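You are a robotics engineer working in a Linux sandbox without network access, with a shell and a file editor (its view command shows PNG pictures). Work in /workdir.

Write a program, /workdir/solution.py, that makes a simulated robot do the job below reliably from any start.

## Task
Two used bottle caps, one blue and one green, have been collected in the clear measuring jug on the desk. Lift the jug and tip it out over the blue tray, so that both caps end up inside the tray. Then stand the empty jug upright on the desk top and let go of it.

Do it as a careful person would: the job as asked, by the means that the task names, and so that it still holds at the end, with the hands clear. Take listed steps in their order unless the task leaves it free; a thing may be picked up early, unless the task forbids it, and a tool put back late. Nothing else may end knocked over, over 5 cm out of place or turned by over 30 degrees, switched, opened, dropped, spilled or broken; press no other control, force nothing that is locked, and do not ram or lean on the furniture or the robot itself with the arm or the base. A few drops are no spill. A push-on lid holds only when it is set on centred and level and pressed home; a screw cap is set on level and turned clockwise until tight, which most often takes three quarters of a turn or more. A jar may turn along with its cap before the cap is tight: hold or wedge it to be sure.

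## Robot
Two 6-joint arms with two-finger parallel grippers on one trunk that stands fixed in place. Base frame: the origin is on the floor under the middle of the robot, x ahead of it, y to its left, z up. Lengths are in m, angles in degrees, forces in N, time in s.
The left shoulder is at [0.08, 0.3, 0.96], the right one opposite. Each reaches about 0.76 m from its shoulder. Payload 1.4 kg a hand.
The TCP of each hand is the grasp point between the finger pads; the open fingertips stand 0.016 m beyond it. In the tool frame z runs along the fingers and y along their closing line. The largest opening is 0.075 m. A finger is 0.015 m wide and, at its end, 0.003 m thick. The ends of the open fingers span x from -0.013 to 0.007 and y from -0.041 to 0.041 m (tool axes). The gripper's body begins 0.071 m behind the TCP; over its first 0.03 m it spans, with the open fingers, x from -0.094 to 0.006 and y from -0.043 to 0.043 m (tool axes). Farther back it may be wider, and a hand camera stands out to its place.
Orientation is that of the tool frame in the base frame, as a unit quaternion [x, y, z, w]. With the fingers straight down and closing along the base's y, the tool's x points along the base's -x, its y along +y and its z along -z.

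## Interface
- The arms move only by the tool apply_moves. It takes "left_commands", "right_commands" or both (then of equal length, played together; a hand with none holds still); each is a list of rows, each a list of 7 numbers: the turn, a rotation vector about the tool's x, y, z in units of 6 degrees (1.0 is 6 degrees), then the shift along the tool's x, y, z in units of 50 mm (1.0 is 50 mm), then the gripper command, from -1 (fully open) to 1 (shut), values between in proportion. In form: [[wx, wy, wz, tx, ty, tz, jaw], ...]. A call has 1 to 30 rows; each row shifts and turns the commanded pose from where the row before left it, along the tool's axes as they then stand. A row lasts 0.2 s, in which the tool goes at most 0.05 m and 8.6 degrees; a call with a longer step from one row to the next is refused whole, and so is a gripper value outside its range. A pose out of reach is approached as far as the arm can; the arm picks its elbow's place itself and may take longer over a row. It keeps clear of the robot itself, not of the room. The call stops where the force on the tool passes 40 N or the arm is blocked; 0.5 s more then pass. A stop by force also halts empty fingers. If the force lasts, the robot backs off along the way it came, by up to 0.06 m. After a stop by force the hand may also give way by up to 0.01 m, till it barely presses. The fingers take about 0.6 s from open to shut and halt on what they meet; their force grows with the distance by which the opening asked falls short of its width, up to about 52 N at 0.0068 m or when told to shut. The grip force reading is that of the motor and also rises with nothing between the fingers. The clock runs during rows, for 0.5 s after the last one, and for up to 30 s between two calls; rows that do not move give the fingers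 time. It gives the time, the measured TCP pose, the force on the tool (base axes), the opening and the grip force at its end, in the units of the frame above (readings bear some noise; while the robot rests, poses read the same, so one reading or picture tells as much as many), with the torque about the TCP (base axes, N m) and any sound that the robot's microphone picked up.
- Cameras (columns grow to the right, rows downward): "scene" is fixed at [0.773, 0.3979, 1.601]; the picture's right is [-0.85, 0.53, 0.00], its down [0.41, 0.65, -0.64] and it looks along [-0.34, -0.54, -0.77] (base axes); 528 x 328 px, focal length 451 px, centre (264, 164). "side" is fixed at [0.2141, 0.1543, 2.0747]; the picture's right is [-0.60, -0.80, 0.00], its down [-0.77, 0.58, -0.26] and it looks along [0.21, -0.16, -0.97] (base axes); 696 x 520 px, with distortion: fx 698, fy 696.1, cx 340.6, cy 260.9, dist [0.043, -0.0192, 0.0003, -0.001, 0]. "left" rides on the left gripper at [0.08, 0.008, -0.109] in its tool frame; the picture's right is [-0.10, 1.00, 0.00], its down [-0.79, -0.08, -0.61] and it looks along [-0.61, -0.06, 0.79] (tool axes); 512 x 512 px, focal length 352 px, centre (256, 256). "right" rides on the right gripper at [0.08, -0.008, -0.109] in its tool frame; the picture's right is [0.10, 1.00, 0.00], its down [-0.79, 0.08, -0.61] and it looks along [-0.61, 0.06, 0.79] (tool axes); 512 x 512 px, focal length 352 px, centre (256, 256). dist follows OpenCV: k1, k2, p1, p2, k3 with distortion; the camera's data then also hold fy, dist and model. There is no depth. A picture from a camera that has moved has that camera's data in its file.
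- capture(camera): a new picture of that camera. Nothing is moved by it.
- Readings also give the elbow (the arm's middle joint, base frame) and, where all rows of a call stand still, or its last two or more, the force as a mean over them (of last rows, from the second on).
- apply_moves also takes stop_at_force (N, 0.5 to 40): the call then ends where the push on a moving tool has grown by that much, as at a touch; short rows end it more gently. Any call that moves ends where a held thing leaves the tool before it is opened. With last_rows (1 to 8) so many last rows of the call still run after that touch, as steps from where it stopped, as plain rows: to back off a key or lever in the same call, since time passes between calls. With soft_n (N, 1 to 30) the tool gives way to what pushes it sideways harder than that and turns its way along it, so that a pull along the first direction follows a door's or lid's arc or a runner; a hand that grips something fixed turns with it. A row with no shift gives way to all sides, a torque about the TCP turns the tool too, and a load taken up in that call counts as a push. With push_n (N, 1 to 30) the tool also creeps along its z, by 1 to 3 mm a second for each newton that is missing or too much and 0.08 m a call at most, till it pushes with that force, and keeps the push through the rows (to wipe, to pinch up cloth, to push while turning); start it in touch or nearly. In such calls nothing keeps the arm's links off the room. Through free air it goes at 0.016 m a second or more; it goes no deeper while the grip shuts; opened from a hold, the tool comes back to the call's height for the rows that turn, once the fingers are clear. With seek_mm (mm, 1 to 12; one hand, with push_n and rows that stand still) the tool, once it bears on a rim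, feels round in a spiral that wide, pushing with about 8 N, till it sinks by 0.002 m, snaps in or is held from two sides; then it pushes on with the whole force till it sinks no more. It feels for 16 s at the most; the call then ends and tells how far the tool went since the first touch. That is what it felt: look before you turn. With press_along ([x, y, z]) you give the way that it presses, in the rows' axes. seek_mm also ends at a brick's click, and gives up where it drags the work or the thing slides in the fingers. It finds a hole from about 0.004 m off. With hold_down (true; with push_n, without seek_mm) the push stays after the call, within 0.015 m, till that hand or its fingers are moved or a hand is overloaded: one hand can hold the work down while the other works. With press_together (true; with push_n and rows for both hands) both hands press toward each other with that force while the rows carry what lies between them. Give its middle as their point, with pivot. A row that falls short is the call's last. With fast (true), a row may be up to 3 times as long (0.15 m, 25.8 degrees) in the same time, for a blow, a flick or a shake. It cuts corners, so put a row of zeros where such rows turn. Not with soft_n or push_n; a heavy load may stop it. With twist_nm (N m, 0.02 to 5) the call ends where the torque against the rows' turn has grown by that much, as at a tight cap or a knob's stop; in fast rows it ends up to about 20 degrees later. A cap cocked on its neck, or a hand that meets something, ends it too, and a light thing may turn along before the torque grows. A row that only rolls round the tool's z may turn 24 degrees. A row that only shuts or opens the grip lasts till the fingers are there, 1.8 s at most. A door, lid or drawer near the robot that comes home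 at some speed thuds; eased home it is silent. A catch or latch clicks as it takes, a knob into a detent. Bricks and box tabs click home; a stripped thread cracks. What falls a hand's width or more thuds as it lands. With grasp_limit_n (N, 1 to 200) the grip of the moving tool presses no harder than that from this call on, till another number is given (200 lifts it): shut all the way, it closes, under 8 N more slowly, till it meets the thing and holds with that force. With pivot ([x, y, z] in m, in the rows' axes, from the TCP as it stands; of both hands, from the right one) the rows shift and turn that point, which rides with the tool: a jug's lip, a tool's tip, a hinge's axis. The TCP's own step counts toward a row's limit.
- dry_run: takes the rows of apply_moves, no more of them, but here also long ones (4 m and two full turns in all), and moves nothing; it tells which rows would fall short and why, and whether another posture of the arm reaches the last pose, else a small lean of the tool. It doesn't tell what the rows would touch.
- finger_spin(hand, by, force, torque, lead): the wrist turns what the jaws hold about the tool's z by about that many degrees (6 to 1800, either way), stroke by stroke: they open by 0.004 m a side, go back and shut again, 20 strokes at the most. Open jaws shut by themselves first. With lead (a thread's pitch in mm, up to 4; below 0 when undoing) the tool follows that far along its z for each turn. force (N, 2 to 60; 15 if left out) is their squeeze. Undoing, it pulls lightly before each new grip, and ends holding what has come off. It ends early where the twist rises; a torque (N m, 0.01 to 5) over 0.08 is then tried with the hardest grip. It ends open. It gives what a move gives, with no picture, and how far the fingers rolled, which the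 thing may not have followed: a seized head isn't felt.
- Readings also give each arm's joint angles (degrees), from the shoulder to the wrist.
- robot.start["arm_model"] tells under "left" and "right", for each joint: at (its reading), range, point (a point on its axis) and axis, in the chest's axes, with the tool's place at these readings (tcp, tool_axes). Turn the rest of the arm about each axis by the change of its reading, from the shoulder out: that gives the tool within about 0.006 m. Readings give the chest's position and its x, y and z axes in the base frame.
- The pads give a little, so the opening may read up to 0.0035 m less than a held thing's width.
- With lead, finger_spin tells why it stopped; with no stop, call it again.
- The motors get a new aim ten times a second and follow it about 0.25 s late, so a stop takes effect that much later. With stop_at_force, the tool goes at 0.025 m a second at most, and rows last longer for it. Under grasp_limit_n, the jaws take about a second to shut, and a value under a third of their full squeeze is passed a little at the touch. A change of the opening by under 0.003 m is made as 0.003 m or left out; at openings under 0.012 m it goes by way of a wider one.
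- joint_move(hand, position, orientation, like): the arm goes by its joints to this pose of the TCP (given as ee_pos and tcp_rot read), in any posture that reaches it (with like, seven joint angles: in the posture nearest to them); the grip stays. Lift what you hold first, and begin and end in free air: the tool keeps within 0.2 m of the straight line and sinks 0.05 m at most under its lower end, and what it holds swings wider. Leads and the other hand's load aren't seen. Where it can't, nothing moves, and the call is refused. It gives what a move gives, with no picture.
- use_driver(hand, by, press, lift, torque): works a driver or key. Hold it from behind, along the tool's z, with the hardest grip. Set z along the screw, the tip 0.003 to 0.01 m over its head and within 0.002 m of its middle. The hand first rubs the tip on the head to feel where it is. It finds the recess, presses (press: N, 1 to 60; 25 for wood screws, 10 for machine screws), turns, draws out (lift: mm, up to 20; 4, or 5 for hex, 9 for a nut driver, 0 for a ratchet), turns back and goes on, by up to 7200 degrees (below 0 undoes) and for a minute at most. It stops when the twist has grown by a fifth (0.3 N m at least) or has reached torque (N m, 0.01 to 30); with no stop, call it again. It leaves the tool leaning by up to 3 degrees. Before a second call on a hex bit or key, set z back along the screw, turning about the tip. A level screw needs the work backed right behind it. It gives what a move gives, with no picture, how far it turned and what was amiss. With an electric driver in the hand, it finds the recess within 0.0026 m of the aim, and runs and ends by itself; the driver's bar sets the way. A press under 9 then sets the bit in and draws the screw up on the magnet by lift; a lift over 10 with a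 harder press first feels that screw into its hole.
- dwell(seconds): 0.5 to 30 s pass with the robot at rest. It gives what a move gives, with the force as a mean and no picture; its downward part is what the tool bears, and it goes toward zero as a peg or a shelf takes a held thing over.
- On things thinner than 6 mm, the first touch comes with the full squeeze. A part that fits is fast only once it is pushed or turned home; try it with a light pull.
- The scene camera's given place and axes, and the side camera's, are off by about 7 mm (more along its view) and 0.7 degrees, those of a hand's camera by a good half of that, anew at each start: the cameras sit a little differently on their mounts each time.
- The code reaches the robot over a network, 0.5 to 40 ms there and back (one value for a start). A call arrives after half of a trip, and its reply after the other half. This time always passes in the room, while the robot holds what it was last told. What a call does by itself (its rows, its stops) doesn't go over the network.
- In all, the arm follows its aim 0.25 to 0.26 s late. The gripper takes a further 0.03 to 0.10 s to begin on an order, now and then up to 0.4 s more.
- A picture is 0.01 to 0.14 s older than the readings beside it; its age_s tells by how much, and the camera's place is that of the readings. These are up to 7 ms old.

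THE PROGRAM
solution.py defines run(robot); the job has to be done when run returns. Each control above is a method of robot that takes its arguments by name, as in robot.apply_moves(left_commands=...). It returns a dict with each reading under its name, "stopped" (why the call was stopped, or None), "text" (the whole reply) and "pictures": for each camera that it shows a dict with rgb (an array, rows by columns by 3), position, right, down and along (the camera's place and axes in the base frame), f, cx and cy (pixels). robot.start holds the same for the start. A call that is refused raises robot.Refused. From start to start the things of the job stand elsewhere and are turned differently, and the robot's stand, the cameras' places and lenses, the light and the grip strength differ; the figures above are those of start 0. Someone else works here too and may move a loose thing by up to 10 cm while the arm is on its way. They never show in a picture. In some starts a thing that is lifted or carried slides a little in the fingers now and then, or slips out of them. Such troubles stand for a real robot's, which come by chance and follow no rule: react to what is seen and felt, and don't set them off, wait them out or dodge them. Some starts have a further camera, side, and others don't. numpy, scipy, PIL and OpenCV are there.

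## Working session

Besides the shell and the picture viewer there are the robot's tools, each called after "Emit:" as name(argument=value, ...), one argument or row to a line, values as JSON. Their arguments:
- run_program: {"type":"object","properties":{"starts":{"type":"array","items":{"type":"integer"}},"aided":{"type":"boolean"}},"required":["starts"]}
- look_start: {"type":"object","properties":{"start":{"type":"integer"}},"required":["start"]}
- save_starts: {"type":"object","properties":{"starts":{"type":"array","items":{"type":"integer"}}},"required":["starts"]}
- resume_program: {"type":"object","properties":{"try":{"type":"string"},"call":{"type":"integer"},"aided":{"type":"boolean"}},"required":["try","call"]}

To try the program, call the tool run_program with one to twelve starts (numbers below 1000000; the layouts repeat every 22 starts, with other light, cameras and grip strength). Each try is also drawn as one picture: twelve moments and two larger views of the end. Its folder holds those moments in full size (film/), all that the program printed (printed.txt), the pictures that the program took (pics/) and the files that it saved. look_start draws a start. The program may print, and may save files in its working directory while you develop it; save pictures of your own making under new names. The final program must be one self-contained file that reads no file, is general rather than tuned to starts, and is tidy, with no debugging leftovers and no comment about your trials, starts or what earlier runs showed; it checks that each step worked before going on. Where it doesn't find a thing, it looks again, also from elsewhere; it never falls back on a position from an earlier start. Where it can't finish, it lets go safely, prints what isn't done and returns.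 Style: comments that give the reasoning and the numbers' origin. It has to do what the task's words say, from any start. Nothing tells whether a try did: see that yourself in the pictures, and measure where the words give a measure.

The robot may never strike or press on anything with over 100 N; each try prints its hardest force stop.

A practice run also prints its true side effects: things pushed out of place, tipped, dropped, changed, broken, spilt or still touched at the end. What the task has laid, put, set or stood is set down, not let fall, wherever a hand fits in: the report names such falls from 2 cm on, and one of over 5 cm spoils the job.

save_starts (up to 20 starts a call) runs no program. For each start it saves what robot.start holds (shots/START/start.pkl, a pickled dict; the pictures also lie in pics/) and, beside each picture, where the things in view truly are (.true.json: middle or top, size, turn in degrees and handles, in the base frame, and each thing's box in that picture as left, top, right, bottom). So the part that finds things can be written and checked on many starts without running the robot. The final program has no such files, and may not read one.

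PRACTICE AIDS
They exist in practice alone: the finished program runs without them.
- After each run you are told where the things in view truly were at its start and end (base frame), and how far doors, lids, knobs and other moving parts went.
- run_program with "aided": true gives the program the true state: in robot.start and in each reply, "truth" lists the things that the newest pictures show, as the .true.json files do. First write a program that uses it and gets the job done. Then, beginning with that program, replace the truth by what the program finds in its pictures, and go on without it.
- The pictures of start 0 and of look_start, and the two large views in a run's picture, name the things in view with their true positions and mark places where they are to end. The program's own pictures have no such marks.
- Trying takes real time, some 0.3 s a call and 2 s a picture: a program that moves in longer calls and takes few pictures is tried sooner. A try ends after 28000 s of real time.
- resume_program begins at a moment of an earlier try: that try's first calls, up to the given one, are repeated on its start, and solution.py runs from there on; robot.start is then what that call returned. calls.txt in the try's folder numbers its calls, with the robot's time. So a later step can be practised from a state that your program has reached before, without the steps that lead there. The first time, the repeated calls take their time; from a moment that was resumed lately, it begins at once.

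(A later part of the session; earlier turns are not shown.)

View /workdir/v/a.png

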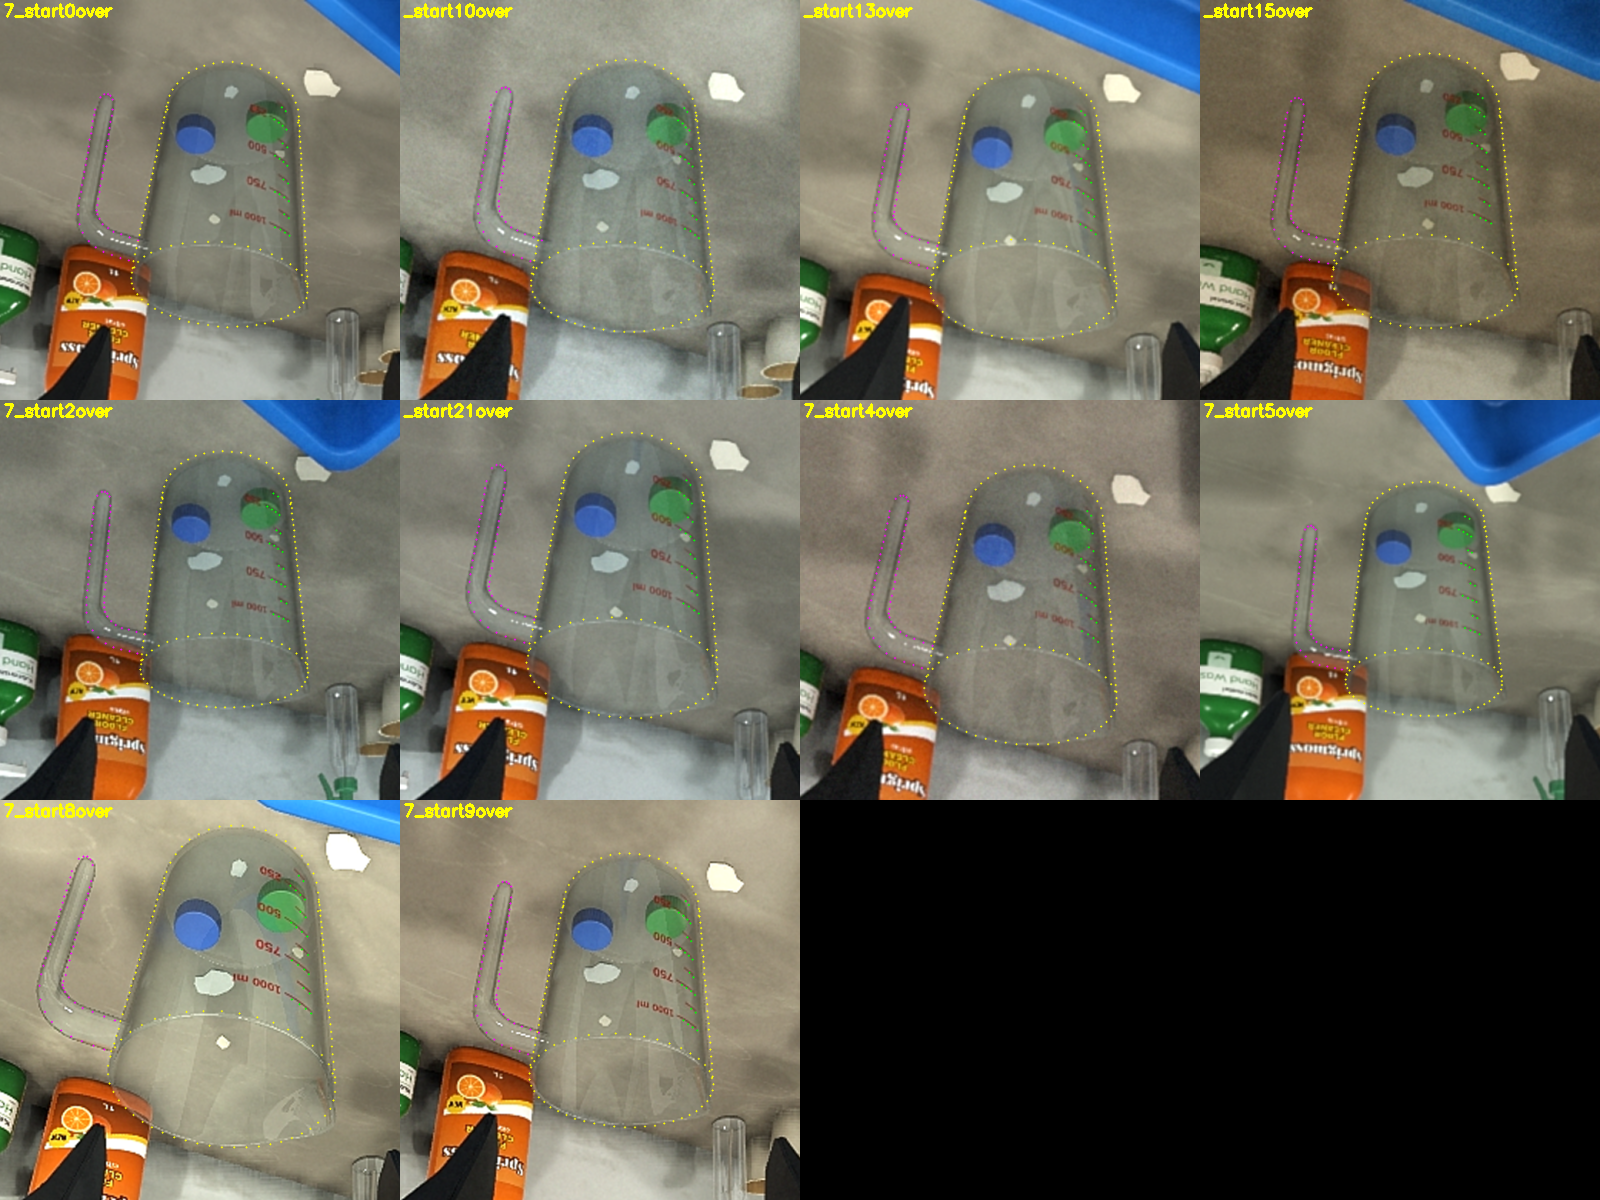

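```bash
cd /workdir && ls && cat kin.py && cat base.py
```

```text
base.py
crop.py
geo.py
kin.py
lg.py
lst.py
mont.py
pics
po.py
po2.py
runs
shots
show.py
solution.py
start0
t1.py
t2.py
t3.py
t4.py
t5.py
tv.py
v
vis.py
import numpy as np
from scipy.spatial.transform import Rotation as Rot
def rv(v): return Rot.from_rotvec(v).as_matrix()
def Rz(d): return rv([0,0,np.radians(d)])
def Ry(d): return rv([0,np.radians(d),0])
def Rx(d): return rv([np.radians(d),0,0])
def tool(az,pitch,roll=0):
    return Rz(az)@Ry(90+pitch)@Rz(roll)
class Arm:
    def __init__(s,start,side):
        m=start['arm_model'][side];c=np.array(start['chest position']);A=np.array(start['chest axes']).T
        k=[0,1,3,4,5,6]
        at=np.array(m['at'])[k];rng=np.array(m['range'])[k]
        pt=np.array(m['point'])[k]@A.T+c;ax=np.array(m['axis'])[k]@A.T
        p0=A@np.array(m['tcp'])+c;R0=A@np.array(m['tool_axes']).T
        wrist=pt[5]+ax[5]*((pt[4]-pt[5])@ax[5])
        s.base=np.r_[pt[0][:2],pt[1][2]];s.off=np.linalg.norm(pt[1]-s.base)
        s.L=[np.linalg.norm(a-b) for a,b in((pt[1],pt[2]),(pt[2],pt[3]),(pt[3],wrist))]
        s.w=R0.T@(p0-wrist)
        g0=s.geo(p0,R0)[0]
        t=np.array([-np.sin(np.radians(g0[0])),np.cos(np.radians(g0[0])),0])
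        ref=[[0,0,1],t,t,t,np.cross(R0[:,2],t),R0[:,2]]
        s.sign=np.sign((ax*np.array(ref)).sum(1));s.g0=g0;s.at=at;s.rng=rng
    def geo(s,p,R):
        W=p-R@s.w-s.base;az=np.arctan2(W[1],W[0]);er=np.array([np.cos(az),np.sin(az),0]);et=np.array([-er[1],er[0],0])
        z=R[:,2];phi=np.arctan2(-z[2],z@er);yaw=np.arcsin(np.clip(z@et,-1,1))
        down=-er*np.sin(phi)-np.array([0,0,np.cos(phi)])
        roll=np.arctan2(-R[:,1]@down,R[:,0]@down)
        r=W@er-s.off-s.L[2]*np.cos(phi);h=W[2]+s.L[2]*np.sin(phi);d=np.hypot(r,h);a,b=s.L[:2]
        bend=np.arccos(np.clip((d*d-a*a-b*b)/(2*a*b),-1,1))
        up=-np.arctan2(h,r)-np.arctan2(b*np.sin(bend),a+b*np.cos(bend))
        return np.degrees([az,up,bend,phi-up-bend,yaw,roll]),a+b-d
    def ik(s,p,R):
        g,spare=s.geo(p,R);q=s.at+s.sign*(g-s.g0)
        return q,min((q-s.rng[:,0]).min(),(s.rng[:,1]-q).min()),spare
LOG=open('trace.txt','w')
def print(*a):
    LOG.write(' '.join(map(str,a))+'\n');LOG.flush()
def truth(rep,name): return [t for t in rep['truth'] if name in t['name']]
def short(rep):
    return ' | '.join(f"{t['name'][-3:]} {t['centre']} y{t['yaw']:.0f} t{t['tilt']}" for t in rep['truth'] if any(k in t['name'] for k in('jug','tray','cap')))
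class Hand:
    def __init__(s,robot,side):
        s.r=robot;s.side=side;s.arm=Arm(robot.start,side);s.last=robot.start;s.jaw=-1.0;s.tag=''
    def pose(s): return np.array(s.last[s.side+'_ee_pos']),Rot.from_quat(s.last[s.side+'_tcp_rot']).as_matrix()
    def q(s): return np.array(s.last[s.side+'_joint angles'])[[0,1,3,4,5,6]]
    def rows(s,p0,R0,p,R,jaw,step=0.04,turn=8):
        w=Rot.from_matrix(R0.T@R).as_rotvec();n=int(max(1,np.ceil(np.linalg.norm(p-p0)/step),np.ceil(np.degrees(np.linalg.norm(w))/turn)))
        out=[];Rc=R0
        for i in range(n):
            out.append(list(np.degrees(w/n)/6)+list(Rc.T@(p-p0)/n/0.05)+[jaw]);Rc=Rc@rv(w/n)
        return out
    def go(s,p,R,**kw): return s.path([(np.array(p,float),R)],**kw)
    def path(s,W,jaw=None,step=0.04,turn=8,**kw):
        if jaw is not None: s.jaw=jaw
        rows=[];a=s.pose()
        for w in W: rows+=s.rows(*a,*w,s.jaw,step,turn);a=w
        for i in range(0,len(rows),30):
            s.last=s.r.apply_moves(**{s.side+'_commands':rows[i:i+30]},**kw)
        s.cp,s.cR=a
        s.rep()
        return s.last
    def grip(s,jaw,n=3,**kw):
        s.jaw=jaw;s.last=s.r.apply_moves(**{s.side+'_commands':[[0]*6+[jaw]]*n},**kw);s.rep()
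    def rep(s):
        pp,RR=s.pose()
        print(s.tag,s.last['t'],np.round(s.cp,3),'err',np.round((pp-s.cp)*1000),np.round(np.degrees(Rot.from_matrix(RR@s.cR.T).as_rotvec())),'w',s.last[s.side+'_grip_width'],'F',s.last[s.side+'_wrist_force'],s.last['stopped'] or '',[l for l in s.last['text'].split('\n') if 'ound' in l or 'heard' in l] or '','##',short(s.last) if 'truth' in s.last else '')
```

```bash
cd /workdir && cat t4.py && cat vis.py && cat tv.py && cat lg.py mont.py
```

```text
import json,pickle
def run(robot):
    h=Hand(robot,'right');a=h.arm;log=[]
    def cap(*cams):
        for c in cams:
            if c in robot.start['pictures']:
                r=robot.capture(camera=c);log.append(dict(tag=h.tag,cam=c,pic=r['pictures'][c],truth=r['truth'],pose=h.pose(),w=h.last['right_grip_width'],q=h.q()))
                pickle.dump(log,open('log.pkl','wb'))
                h.last['truth']=r['truth']
    def plan():
        J=truth(h.last,'jug')[0];g=np.array(J['handles'][0]);g[2]=.857;az=J['yaw']+90
        p=g-.009*Rz(az)[:,0]
        for th in range(25,5,-1):
            if a.ik(p,tool(az+5,th))[2]>.014: break
        return p,az+5,th,g+Rz(az)@[0,.095,0]
    p,az,th,c=plan()
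    # overview
    d=c-a.base;b=np.degrees(np.arctan2(d[1],d[0]))
    for dist in np.arange(.24,.6,.01):
        ov=np.degrees(np.arctan2(1.08-.83,dist))+17;R=tool(b,ov);camp=np.r_[c[:2],1.08]-Rz(b)@[dist,0,0];pl=camp-R@[.08,-.008,-.109]
        q,m,sp=a.ik(pl,R)
        if sp>.02 and m>4: break
    print('dist',dist,ov)
    h.tag='over';h.path([(h.pose()[0]+[0,0,.1],h.pose()[1]),(pl,R)]);cap('right','scene','side')
    p,az,th,c=plan();f=Rz(az)[:,0]
    h.tag='look';h.go(p-.11*f+[0,0,.05],tool(az+8,46));cap('right')
    p,az,th,c=plan();f=Rz(az)[:,0]
    h.tag='pre';h.go(p-.045*f+[0,0,.01],tool(az,th+12),jaw=0.1);h.go(p-.045*f+[0,0,.01],tool(az,th+12));cap('right')
    p2=plan()[0]
    if np.linalg.norm(p2-p)>.005:
        print('MOVED');p,az,th,c=plan();f=Rz(az)[:,0]
        h.go(h.pose()[0]-.05*f+[0,0,.03],h.pose()[1]);h.go(p-.045*f+[0,0,.01],tool(az,th+12));h.go(p-.045*f+[0,0,.01],tool(az,th+12));cap('right')
    R=tool(az,th)
    h.tag='in';h.go(p,R,step=.01);h.go(p,R);cap('right')
    h.tag='shut';h.grip(1,2);cap('right')
    up=p-.02*f+[0,0,.09]
    h.tag='lift';h.go(up,R,step=.02);h.go(up,R);cap('right','scene')
    T=truth(h.last,'tray')[0];tc=np.array(T['centre'])
    Rt=tool(0,th);best=None
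    def pose(psi,sig,t):
        F=Rz(psi)@Rx(-t)@Rz(-sig);lip=np.array([.009,.095,.048])+Rz(sig)@[0,.06,0]
        foot=np.array([.009,.095,-.097])+Rz(sig)@[0,.05,0]
        pp=np.r_[tc[:2]-.03*Rz(psi)[:2,1],0]-F@lip;pp[2]=.835-min((F@lip)[2],(F@foot)[2])
        return pp,F@Rt
    for sig in (-30,-45):
        for psi in range(-60,90,5):
            mx=0;mm=99
            for t in range(0,136,5):
                q,m,sp=a.ik(*pose(psi,sig,t))
                if m<4 or sp<.02: break
                mx=t;mm=min(mm,m)
            if best is None or (mx,mm)>best[0]: best=((mx,mm),psi,sig)
    (mx,_),psi,sig=best;print(best)
    h.tag='carry';h.go(*pose(psi,sig,0),step=.03);h.go(*pose(psi,sig,0));cap('right','scene','side')
    t0=0
    for t in (25,40,80,90,100,110,120,mx):
        h.tag=f'tip{t}';h.path([pose(psi,sig,u) for u in np.linspace(t0,t,1+max(2,(t-t0)//5))[1:]],turn=3 if t>80 else 8);t0=t
    cap('right','scene','side')
    h.tag='back';h.path([pose(psi,sig,u) for u in np.linspace(t0,0,19)[1:]])
    h.tag='ret';h.go(up,R,step=.03);h.go(up,R);cap('right','scene')
    h.tag='down';h.go(p+[0,0,.02],R,step=.02);h.go(p+[0,0,.02],R);h.go(p,R,step=.008);h.go(p-[0,0,.008],R)
    h.tag='open';h.grip(0.1,2)
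    h.tag='out';h.path([(p-.045*f+[0,0,.01],tool(az,th+12)),(p-.11*f+[0,0,.05],tool(az+8,46))],step=.02);cap('right')
    h.tag='end';h.go(pl,tool(b,ov),jaw=-1);cap('right','scene','side')
import cv2
import numpy as np
from scipy.spatial.transform import Rotation as Rot
from kin import rv,Rz
DESK_Z=0.76
JUG_H,JUG_R0,JUG_R1,SPOUT=0.145,0.050,0.060,0.0725
BAR_X,BAR_FOOT,BAR_TOP,BEND,BAR_THICK,BAR_WIDE=0.0945,0.033,0.136,0.018,0.0105,0.020
TICK_Z=np.array([23.5,39.5,55,70,84.3,98.2,111.5,124.8])/1000
TICK_A=(-111.,-101.5,-94.)
def unit(v): return v/np.maximum(np.linalg.norm(v,axis=-1,keepdims=True),1e-9)
class View:
    BINS=12
    def __init__(s,pic):
        s.rgb=np.asarray(pic['rgb'],np.float32);s.pos=np.array(pic['position'],float)
        s.axes=Rot.from_matrix(np.array([pic['right'],pic['down'],pic['along']],float)).as_matrix()
        s.f=np.array([pic['f'],pic.get('fy',pic['f'])]);s.c=np.array([pic['cx'],pic['cy']])-0.5
        s.dist=np.array(pic.get('dist',np.zeros(5)),float);s.size=np.array(s.rgb.shape[1::-1]);s._maps=None
    def project(s,P):
        q=(P-s.pos)@s.axes.T;xy=q[...,:2]/np.maximum(q[...,2:],1e-3)
        if s.dist.any():
            k1,k2,p1,p2,k3=s.dist;x,y=xy[...,0],xy[...,1];r2=np.minimum(x*x+y*y,1);g=1+r2*(k1+r2*(k2+r2*k3))
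            xy=np.stack([x*g+2*p1*x*y+p2*(r2+2*x*x),y*g+p1*(r2+2*y*y)+2*p2*x*y],-1)
        return xy*s.f+s.c
    def rays(s,uv):
        uv=np.asarray(uv,float);K=np.array([[s.f[0],0,s.c[0]],[0,s.f[1],s.c[1]],[0,0,1]])
        xy=cv2.undistortPoints(uv.reshape(-1,1,2),K,s.dist).reshape(uv.shape)
        return np.concatenate([xy,np.ones_like(xy[...,:1])],-1)@s.axes
    def onto(s,uv,z):
        d=s.rays(uv);return s.pos+d*((z-s.pos[2])/np.minimum(d[...,2:],-1e-3))
    def maps(s):
        if s._maps is None:
            grey=s.rgb.mean(2);level=np.percentile(grey,70)
            lg=np.log(s.rgb+0.25*level)
            lum=lg.mean(2);tint=lg[...,2]-lg[...,0];red=lg[...,0]-lg[...,1:].mean(2)
            dark=cv2.blur(s.rgb.max(2),(3,3))<0.38*level
            dark=cv2.dilate(cv2.morphologyEx(dark.astype(np.uint8),cv2.MORPH_OPEN,np.ones((3,3))),np.ones((9,9)))>0
            x,y=np.meshgrid(*[np.arange(-12,13)]*2);out=np.zeros((2,s.BINS)+grey.shape,np.float32)
            def z(im,k):
                r=cv2.filter2D(im,-1,(k-k.mean()).astype(np.float32));return r/(1.48*np.median(np.abs(r[~dark][::7]))+1e-6)
            for b in range(s.BINS):
                a=np.pi*b/s.BINS;al=x*np.cos(a)+y*np.sin(a);ac=y*np.cos(a)-x*np.sin(a)
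                g=np.exp(-al**2/(2*4.5**2)-ac**2/(2*1.0**2))
                out[0,b]=z(lum,ac*g)**2+z(lum,(1-ac**2)*g)**2+0.5*z(tint,ac*np.exp(-al**2/(2*4.5**2)-ac**2/(2*1.5**2)))**2
                out[1,b]=np.maximum(z(red,(1-(ac/1.3)**2)*np.exp(-al**2/(2*3**2)-ac**2/(2*1.3**2))),0)**2
            out=np.log1p(out/4)
            for m in out:
                m-=cv2.blur(m.mean(0),(9,9))
            out=np.tanh(out/1.5);out[...,dark]=0
            out[...,[0,-1],:]=0;out[...,[0,-1]]=0
            s._maps=out.reshape(-1,*grey.shape);s.dark=dark
        return s._maps
def radius(z): return JUG_R0+(JUG_R1-JUG_R0)*z/JUG_H
def wall(a,z):
    a,z=np.broadcast_arrays(np.radians(a),z);return np.stack([radius(z)*np.cos(a),radius(z)*np.sin(a),z],-1)
def outline(eye):
    """points, tangents, part (0 body,1 handle/spout,2 ticks)"""
    L=[];rho=np.hypot(*eye[:2]);az=np.degrees(np.arctan2(eye[1],eye[0]))
    if rho>radius(eye[2]):
        d=np.degrees(np.arccos(radius(eye[2])/rho))
        L+=[(wall(az+k*d,np.linspace(.002,JUG_H-.002,29)),0) for k in(-1,1)]
    L.append((wall(np.linspace(-180,180,49),JUG_H),0))
    L.append((wall(az+np.linspace(-90,90,25),0.),0))
    b=np.radians(np.linspace(0,90,7))
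    mid=np.r_[np.c_[np.full(16,BAR_X),np.linspace(BAR_FOOT+.006,BAR_TOP-BEND,17)[:-1]],np.c_[BAR_X-BEND+BEND*np.cos(b),BAR_TOP-BEND+BEND*np.sin(b)],np.c_[np.linspace(BAR_X-BEND,JUG_R1,4)[1:],np.full(3,BAR_TOP)]]
    mid=np.insert(mid,1,0,axis=1);t=unit(np.gradient(mid,axis=0));m=unit(np.cross(t,mid-eye))
    semi=np.array([BAR_THICK,BAR_WIDE,BAR_THICK])/2
    off=semi*unit(m*semi)
    L+=[(mid+off,1),(mid-off,1)]
    e=unit(np.cross(m[0],mid[0]-eye));e*=-np.sign(e[2]);b=np.radians(np.linspace(20,160,6))[:,None]
    L.append((mid[0]+semi*unit((np.cos(b)*m[0]+np.sin(b)*e)*semi),1))
    if np.cos(np.radians(az-TICK_A[1]))*rho>radius(eye[2]):
        L+=[(wall(np.linspace(TICK_A[0],TICK_A[1+i%2],3+2*(i%2)),z),2) for i,z in enumerate(TICK_Z)]
    return (np.vstack([(p[1:]+p[:-1])/2 for p,_ in L]),np.vstack([np.diff(p,axis=0) for p,_ in L]),np.concatenate([np.full(len(p)-1,k) for p,k in L]))
def draw(v,p,R):
    P,T,part=outline((v.pos-p)@R);uv=v.project(P@R.T+p);d=v.project((P+T*.1)@R.T+p)-uv
    b=np.round(np.arctan2(d[:,1],d[:,0])/np.pi*v.BINS).astype(int)%v.BINS+v.BINS*(part==2)
    return P,uv,b,part
def lookup(M,b,uv):
    u=np.clip(uv[...,0],0,M.shape[2]-1.001);w=np.clip(uv[...,1],0,M.shape[1]-1.001);i=u.astype(int);j=w.astype(int);u=u-i;w=w-j
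    return (M[b,j,i]*(1-u)+M[b,j,i+1]*u)*(1-w)+(M[b,j+1,i]*(1-u)+M[b,j+1,i+1]*u)*w
MID=np.array([0.02,0,0.075])
def refine(v,p,R,rng,size=1.,up=None):
    M=v.maps();c=p+R@MID;dist=np.linalg.norm(c-v.pos);px=dist/v.f[0]
    ray=unit(c-v.pos);A=np.array([unit(np.cross(ray,v.axes[1])),v.axes[1],ray])
    C=np.diag((size*np.r_[1.5*px,1.5*px,.015*dist,.025,.025,.05])**2)
    for it in range(22):
        if it%4==0: P,_,b,part=draw(v,c-R@MID,R)
        x=rng.multivariate_normal(np.zeros(6),C,240);x[0]=0
        Rs=rv(x[:,3:])@R;cs=c+x[:,:3]@A
        sc=lookup(M,b,v.project((P-MID)@Rs.transpose(0,2,1)+cs[:,None])).mean(1)
        if up is not None: sc=sc-0.005*((Rs[:,:,2]-up)**2).sum(1)/0.07**2
        top=x[np.argsort(-sc)[:30]];m=top.mean(0);C=0.5*C+0.5*top.T@top/len(top)
        c=c+m[:3]@A;R=rv(m[3:])@R
    p=c-R@MID;P,uv,b,part=draw(v,p,R);val=lookup(M,b,uv)
    return val.mean(),p,R,[val[part==k].mean() if (part==k).any() else 0 for k in range(3)]
def shifts(M,b,uv,reach):
    acc=np.zeros((2*reach+1,)*2,np.float32);H,W=M.shape[1:]
    for k,(u,w) in zip(b,np.round(uv).astype(int)):
        u0,u1,w0,w1=max(u-reach,0),min(u+reach+1,W),max(w-reach,0),min(w+reach+1,H)
        if u0<u1 and w0<w1: acc[w0-w+reach:w1-w+reach,u0-u+reach:u1-u+reach]+=M[k,w0:w1,u0:u1]
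    return acc
def locate(v,p,R,reach,depth,turn,lean=6,rng=np.random.default_rng(0)):
    M=v.maps();c=p+R@MID;dist=np.linalg.norm(c-v.pos);ray=unit(c-v.pos)
    soft=np.array([cv2.GaussianBlur(cv2.dilate(m,np.ones((3,3))),(0,0),1) for m in M])
    n=int(reach/dist*v.f[0]);cands=[]
    step=5/(0.06/dist*v.f[0])*dist*.5
    for dd in np.linspace(-depth,depth,2*int(np.ceil(depth/step))+1):
        for roll in np.arange(-lean,lean+.1,2.):
            R1=rv(ray*np.radians(roll))@R;axis=c+ray*dd-R1[:,0]*MID[0]-R1[:,2]*MID[2]
            P,uv,b,part=draw(v,axis,R1);acc=shifts(soft,b[part==0],uv[part==0],n)
            peak=np.argwhere((acc>=cv2.dilate(acc,np.ones((5,5)))));peak=peak[np.argsort(-acc[tuple(peak.T)])[:40]]
            for yaw in np.arange(-turn,turn+.1,2.5):
                R2=R1@Rz(yaw);P,uv,b,part=draw(v,axis,R2);k=part>0;sh=peak[:,::-1]-n
                sc=(acc[tuple(peak.T)]+lookup(soft,b[k],uv[k]+sh[:,None]).sum(1))/len(P);i=sc.argmax()
                cands.append((sc[i],axis,R2,sh[i]))
    cands.sort(key=lambda t:-t[0]);res=[];seen=[]
    for sc,axis,R2,sh in cands:
        c=axis+R2@MID;r0=unit(c-v.pos);r1=unit(v.rays(v.project(c)+sh));p2=v.pos+r1*np.linalg.norm(c-v.pos)-R2@MID
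        key=v.project(np.array([p2,p2+R2@[0,0,JUG_H],p2+R2@[BAR_X,0,.08]]))
        if any(np.abs(key-k).max()<5 for k in seen): continue
        seen.append(key);res.append(refine(v,p2,R2,rng,up=R[:,2]))
        if len(res)==5: break
    return sorted(res,key=lambda t:-t[0])
def overlay(v,p,R,k=2,gain=1.5):
    im=cv2.resize(np.clip(v.rgb[...,::-1]*gain,0,255).astype(np.uint8),None,fx=k,fy=k,interpolation=cv2.INTER_CUBIC)
    P,uv,b,part=draw(v,p,R)
    for (u,w),q in zip(uv,part): cv2.circle(im,(int((u+.5)*k),int((w+.5)*k)),1,[(0,255,255),(255,0,255),(0,255,0)][q],-1)
    return im
def jugtruth(tr):
    J=[t for t in tr if 'jug' in t['name']][0];R=Rz(J['yaw']);return np.array(J['centre'])-R@[.014,0,.073],R
import sys,time,glob,pickle
from vis import *
from mont import mont
np.set_printoptions(precision=1,suppress=True)
ims=[];lab=[];rng=np.random.default_rng(1)
for d in sorted(glob.glob(sys.argv[1])):
    for e in pickle.load(open(d+'/log.pkl','rb')):
        if e['tag'] in sys.argv[2].split(',') and e['cam']==sys.argv[3]:
            v=View(e['pic']);p,R=jugtruth(e['truth']);t=time.time()
            res=locate(v,p,R,*eval(sys.argv[4]));sc,p2,R2,parts=res[0]
            print(d[-8:],e['tag'],'%.2f'%sc,np.round(parts,2).tolist(),'dp',(p2-p)*1000,'dR',np.degrees(Rot.from_matrix(R2@R.T).as_rotvec()),[round(float(r[0]),2) for r in res[1:]],'%.1fs'%(time.time()-t))
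            im=overlay(v,p2,R2);u=np.clip(v.project(p2+R2@MID)*2,260,v.size*2-260).astype(int);ims.append(im[u[1]-260:u[1]+260,u[0]-260:u[0]+260]);lab.append(d[-8:]+e['tag'])
mont(ims,'v/a.png',4,400,lab)
import pickle,sys,glob,cv2
from mont import mont
def load(d): return pickle.load(open(glob.glob(f'runs/{d}')[0]+'/log.pkl','rb'))
if __name__=='__main__':
    ims=[];lab=[]
    for d in sys.argv[1].split(','):
        for e in load(d):
            if e['tag'] in sys.argv[2].split(',') and e['cam'] in sys.argv[3].split(','): ims.append(e['pic']['rgb'][...,::-1].copy());lab.append(d[-7:]+' '+e['tag'])
    mont(ims,'v/a.png',int(sys.argv[4]),int(sys.argv[5]),lab)
import sys,cv2,numpy as np,os
def mont(files,out,cols,w=None,labels=None):
    ims=[cv2.imread(f) if isinstance(f,str) else f for f in files]
    ims=[i if i is not None else np.zeros((100,100,3),np.uint8) for i in ims]
    if w: ims=[cv2.resize(i,(w,int(i.shape[0]*w/i.shape[1])),interpolation=cv2.INTER_AREA if w<i.shape[1] else cv2.INTER_CUBIC) for i in ims]
    H=max(i.shape[0] for i in ims);W=max(i.shape[1] for i in ims)
    rows=(len(ims)+cols-1)//cols
    M=np.zeros((rows*H,cols*W,3),np.uint8)
    for k,i in enumerate(ims):
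        r,c=divmod(k,cols);M[r*H:r*H+i.shape[0],c*W:c*W+i.shape[1]]=i
        if labels: cv2.putText(M,str(labels[k]),(c*W+3,r*H+16),0,0.55,(0,255,255),2)
    cv2.imwrite(out,M)
if __name__=='__main__':
    cam=sys.argv[1];a,b=int(sys.argv[2]),int(sys.argv[3])
    mont([f'shots/{s}/pics/000_{cam}.png' for s in range(a,b)],sys.argv[4],int(sys.argv[5]),int(sys.argv[6]),list(range(a,b)))
```

```bash
cd /workdir && nproc && free -g | head -2 && python lg.py '007_start0,007_start5,007_start2' over,look,pre,in,shut,lift,carry,ret right 8 250 && ls runs runs/007_start0
```

```text
2
               total        used        free      shared  buff/cache   available
Mem:               3           0           3           0           0           3
runs:
003_start1
004_start1
005_start3
006_start19
007_start0
007_start10
007_start13
007_start15
007_start2
007_start21
007_start4
007_start5
007_start8
007_start9
008_start13
008_start2

runs/007_start0:
calls.txt
film
film.png
log.pkl
pics
printed.txt
solution.py
trace.txt
```

View /workdir/v/a.png

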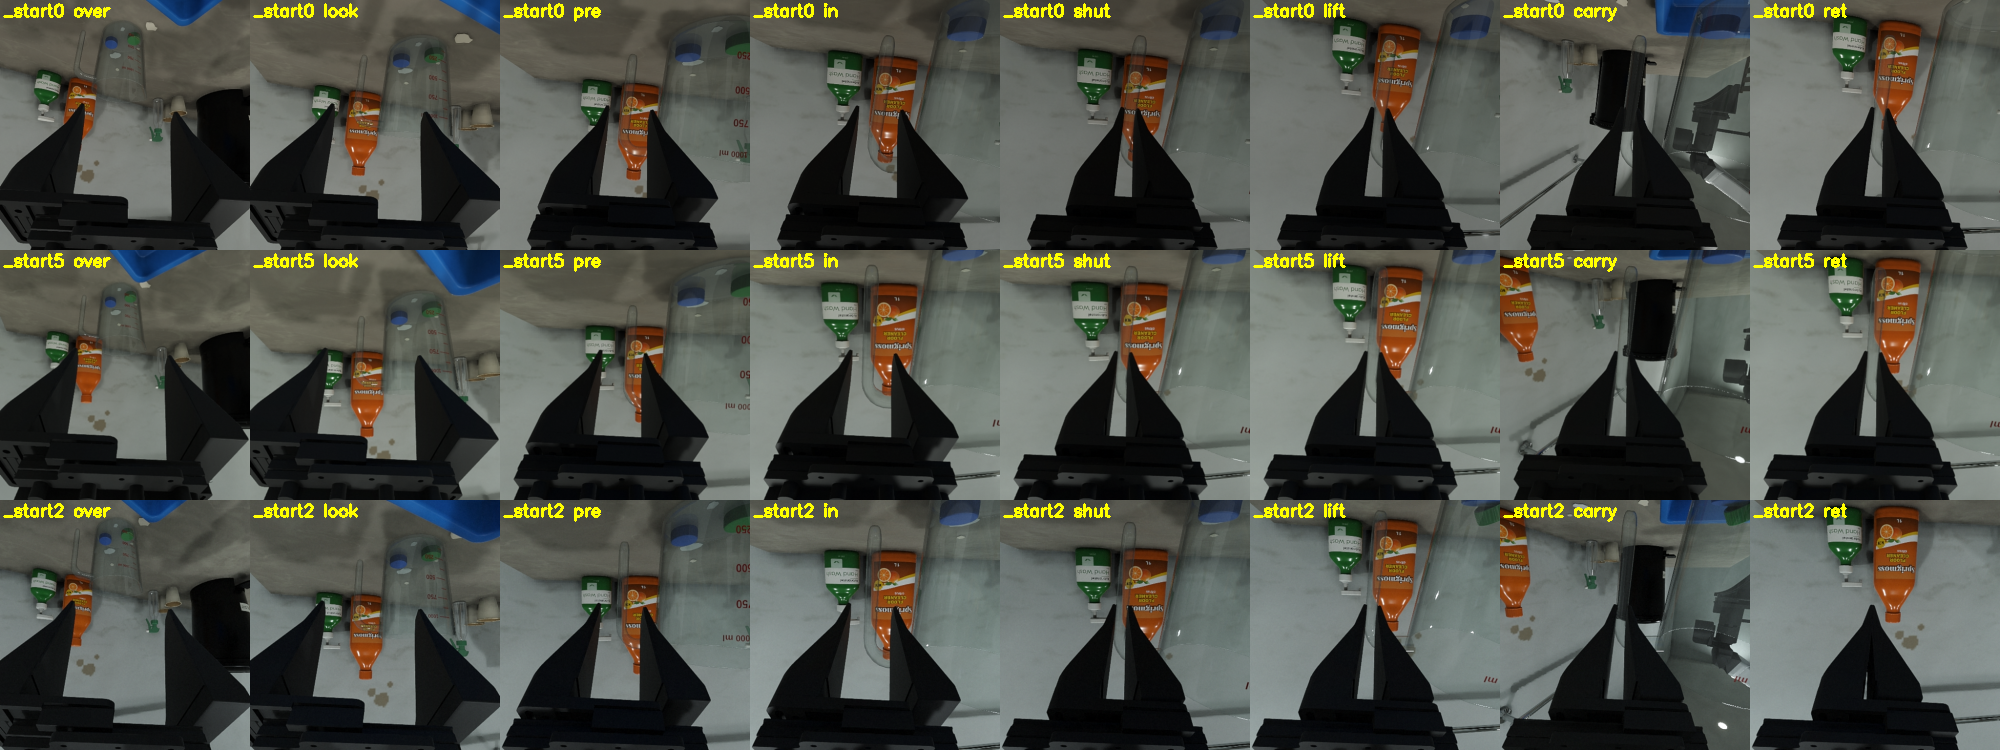

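```bash
cd /workdir && python tv.py 'runs/007*' look right '(0.03,0.03,15)'; cp v/a.png v/look.png; python tv.py 'runs/007*' pre right '(0.025,0.02,10)'; cp v/a.png v/pre.png
```

```text
7_start0 look 0.64 [0.52, 0.79, 0.9] dp [1.7 6.3 4.7] dR [ 2.1 -1.5  1.9] [0.64, 0.56, 0.55, 0.54] 2.1s
_start10 look 0.57 [0.41, 0.76, 0.98] dp [-4.8  1.1  1.1] dR [-0.3 -1.8  2.7] [0.57, 0.53, 0.49, 0.49] 2.4s
_start13 look 0.63 [0.49, 0.79, 0.98] dp [10.7 14.1  5.4] dR [ 1.  -4.3  2.5] [0.63, 0.63, 0.63, 0.5] 2.4s
_start15 look 0.55 [0.43, 0.71, 0.84] dp [ 2.8 -5.1 -2.2] dR [ 0.  -2.4  3.1] [0.55, 0.55, 0.49, 0.48] 2.4s
7_start2 look 0.60 [0.47, 0.78, 0.88] dp [-6.1 -6.2 -3.6] dR [-1.9 -2.   3.1] [0.6, 0.6, 0.6, 0.54] 2.2s
_start21 look 0.55 [0.51, 0.58, 0.75] dp [  4.7  -3.  -14. ] dR [-1.4  0.2  4.1] [0.55, 0.55, 0.55, 0.55] 2.3s
7_start4 look 0.56 [0.45, 0.67, 0.88] dp [ 1.7  8.4 14.1] dR [ 3.5 -3.8  3.7] [0.53, 0.53, 0.51, 0.49] 2.4s
7_start5 look 0.61 [0.48, 0.77, 0.96] dp [4.7 2.1 9. ] dR [-1.  -5.   4.3] [0.61, 0.51, 0.51, 0.5] 2.4s
7_start8 look 0.61 [0.45, 0.84, 0.87] dp [ 4.6  7.6 -7.4] dR [ 2.6 -1.7 -0.5] [0.61, 0.61, 0.61, 0.52] 2.3s
7_start9 look 0.61 [0.47, 0.8, 0.91] dp [-2.5  6.3 -1.5] dR [ 0.8 -1.8  5.1] [0.61, 0.61, 0.53, 0.48] 2.0s
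7_start0 pre 0.39 [0.28, 0.59, 0.54] dp [1.8 5.8 5.5] dR [-0.5 -0.5 17.7] [0.39, 0.37, 0.35, 0.35] 2.2s
_start10 pre 0.31 [0.22, 0.67, -0.0] dp [-4.4  3.8 -0.3] dR [-0.1  1.2 -2.8] [0.3, 0.3, 0.3, 0.3] 2.2s
_start13 pre 0.36 [0.24, 0.57, 0.54] dp [11.3  9.3  3.6] dR [-1.4 -2.1 17.5] [0.32, 0.32, 0.32, 0.31] 2.1s
_start15 pre 0.36 [0.27, 0.49, 0.55] dp [ 2.7 -3.8 -1.1] dR [-2.4 -0.7 17.5] [0.36, 0.36, 0.35, 0.31] 2.1s
7_start2 pre 0.32 [0.25, 0.64, 0.0] dp [-14.8  -6.   -6.5] dR [-2.5  0.5  3.1] [0.32, 0.32, 0.32, 0.32] 2.3s
_start21 pre 0.40 [0.2, 0.62, 1.0] dp [  3.1  -3.9 -13.7] dR [-0.8  1.4  3.3] [0.38, 0.38, 0.37, 0.36] 2.3s
7_start4 pre 0.33 [0.25, 0.5, 0.37] dp [-0.1  2.8 11.8] dR [ 0.3 -2.4 15.6] [0.32, 0.31, 0.28, 0.28] 2.0s
7_start5 pre 0.34 [0.26, 0.55, 0.29] dp [0.6 5.9 5.3] dR [-1.1 -2.6 16.9] [0.32, 0.31, 0.31, 0.3] 2.2s
7_start8 pre 0.40 [0.33, 0.49, 0.57] dp [ 7.1  4.2 -7.2] dR [ 1.   0.6 17.9] [0.39, 0.38, 0.37, 0.35] 2.2s
7_start9 pre 0.36 [0.28, 0.72, -0.0] dp [-2.6  2.2 -0.4] dR [-0.   1.6 -0.7] [0.36, 0.36, 0.35, 0.32] 2.1s
```

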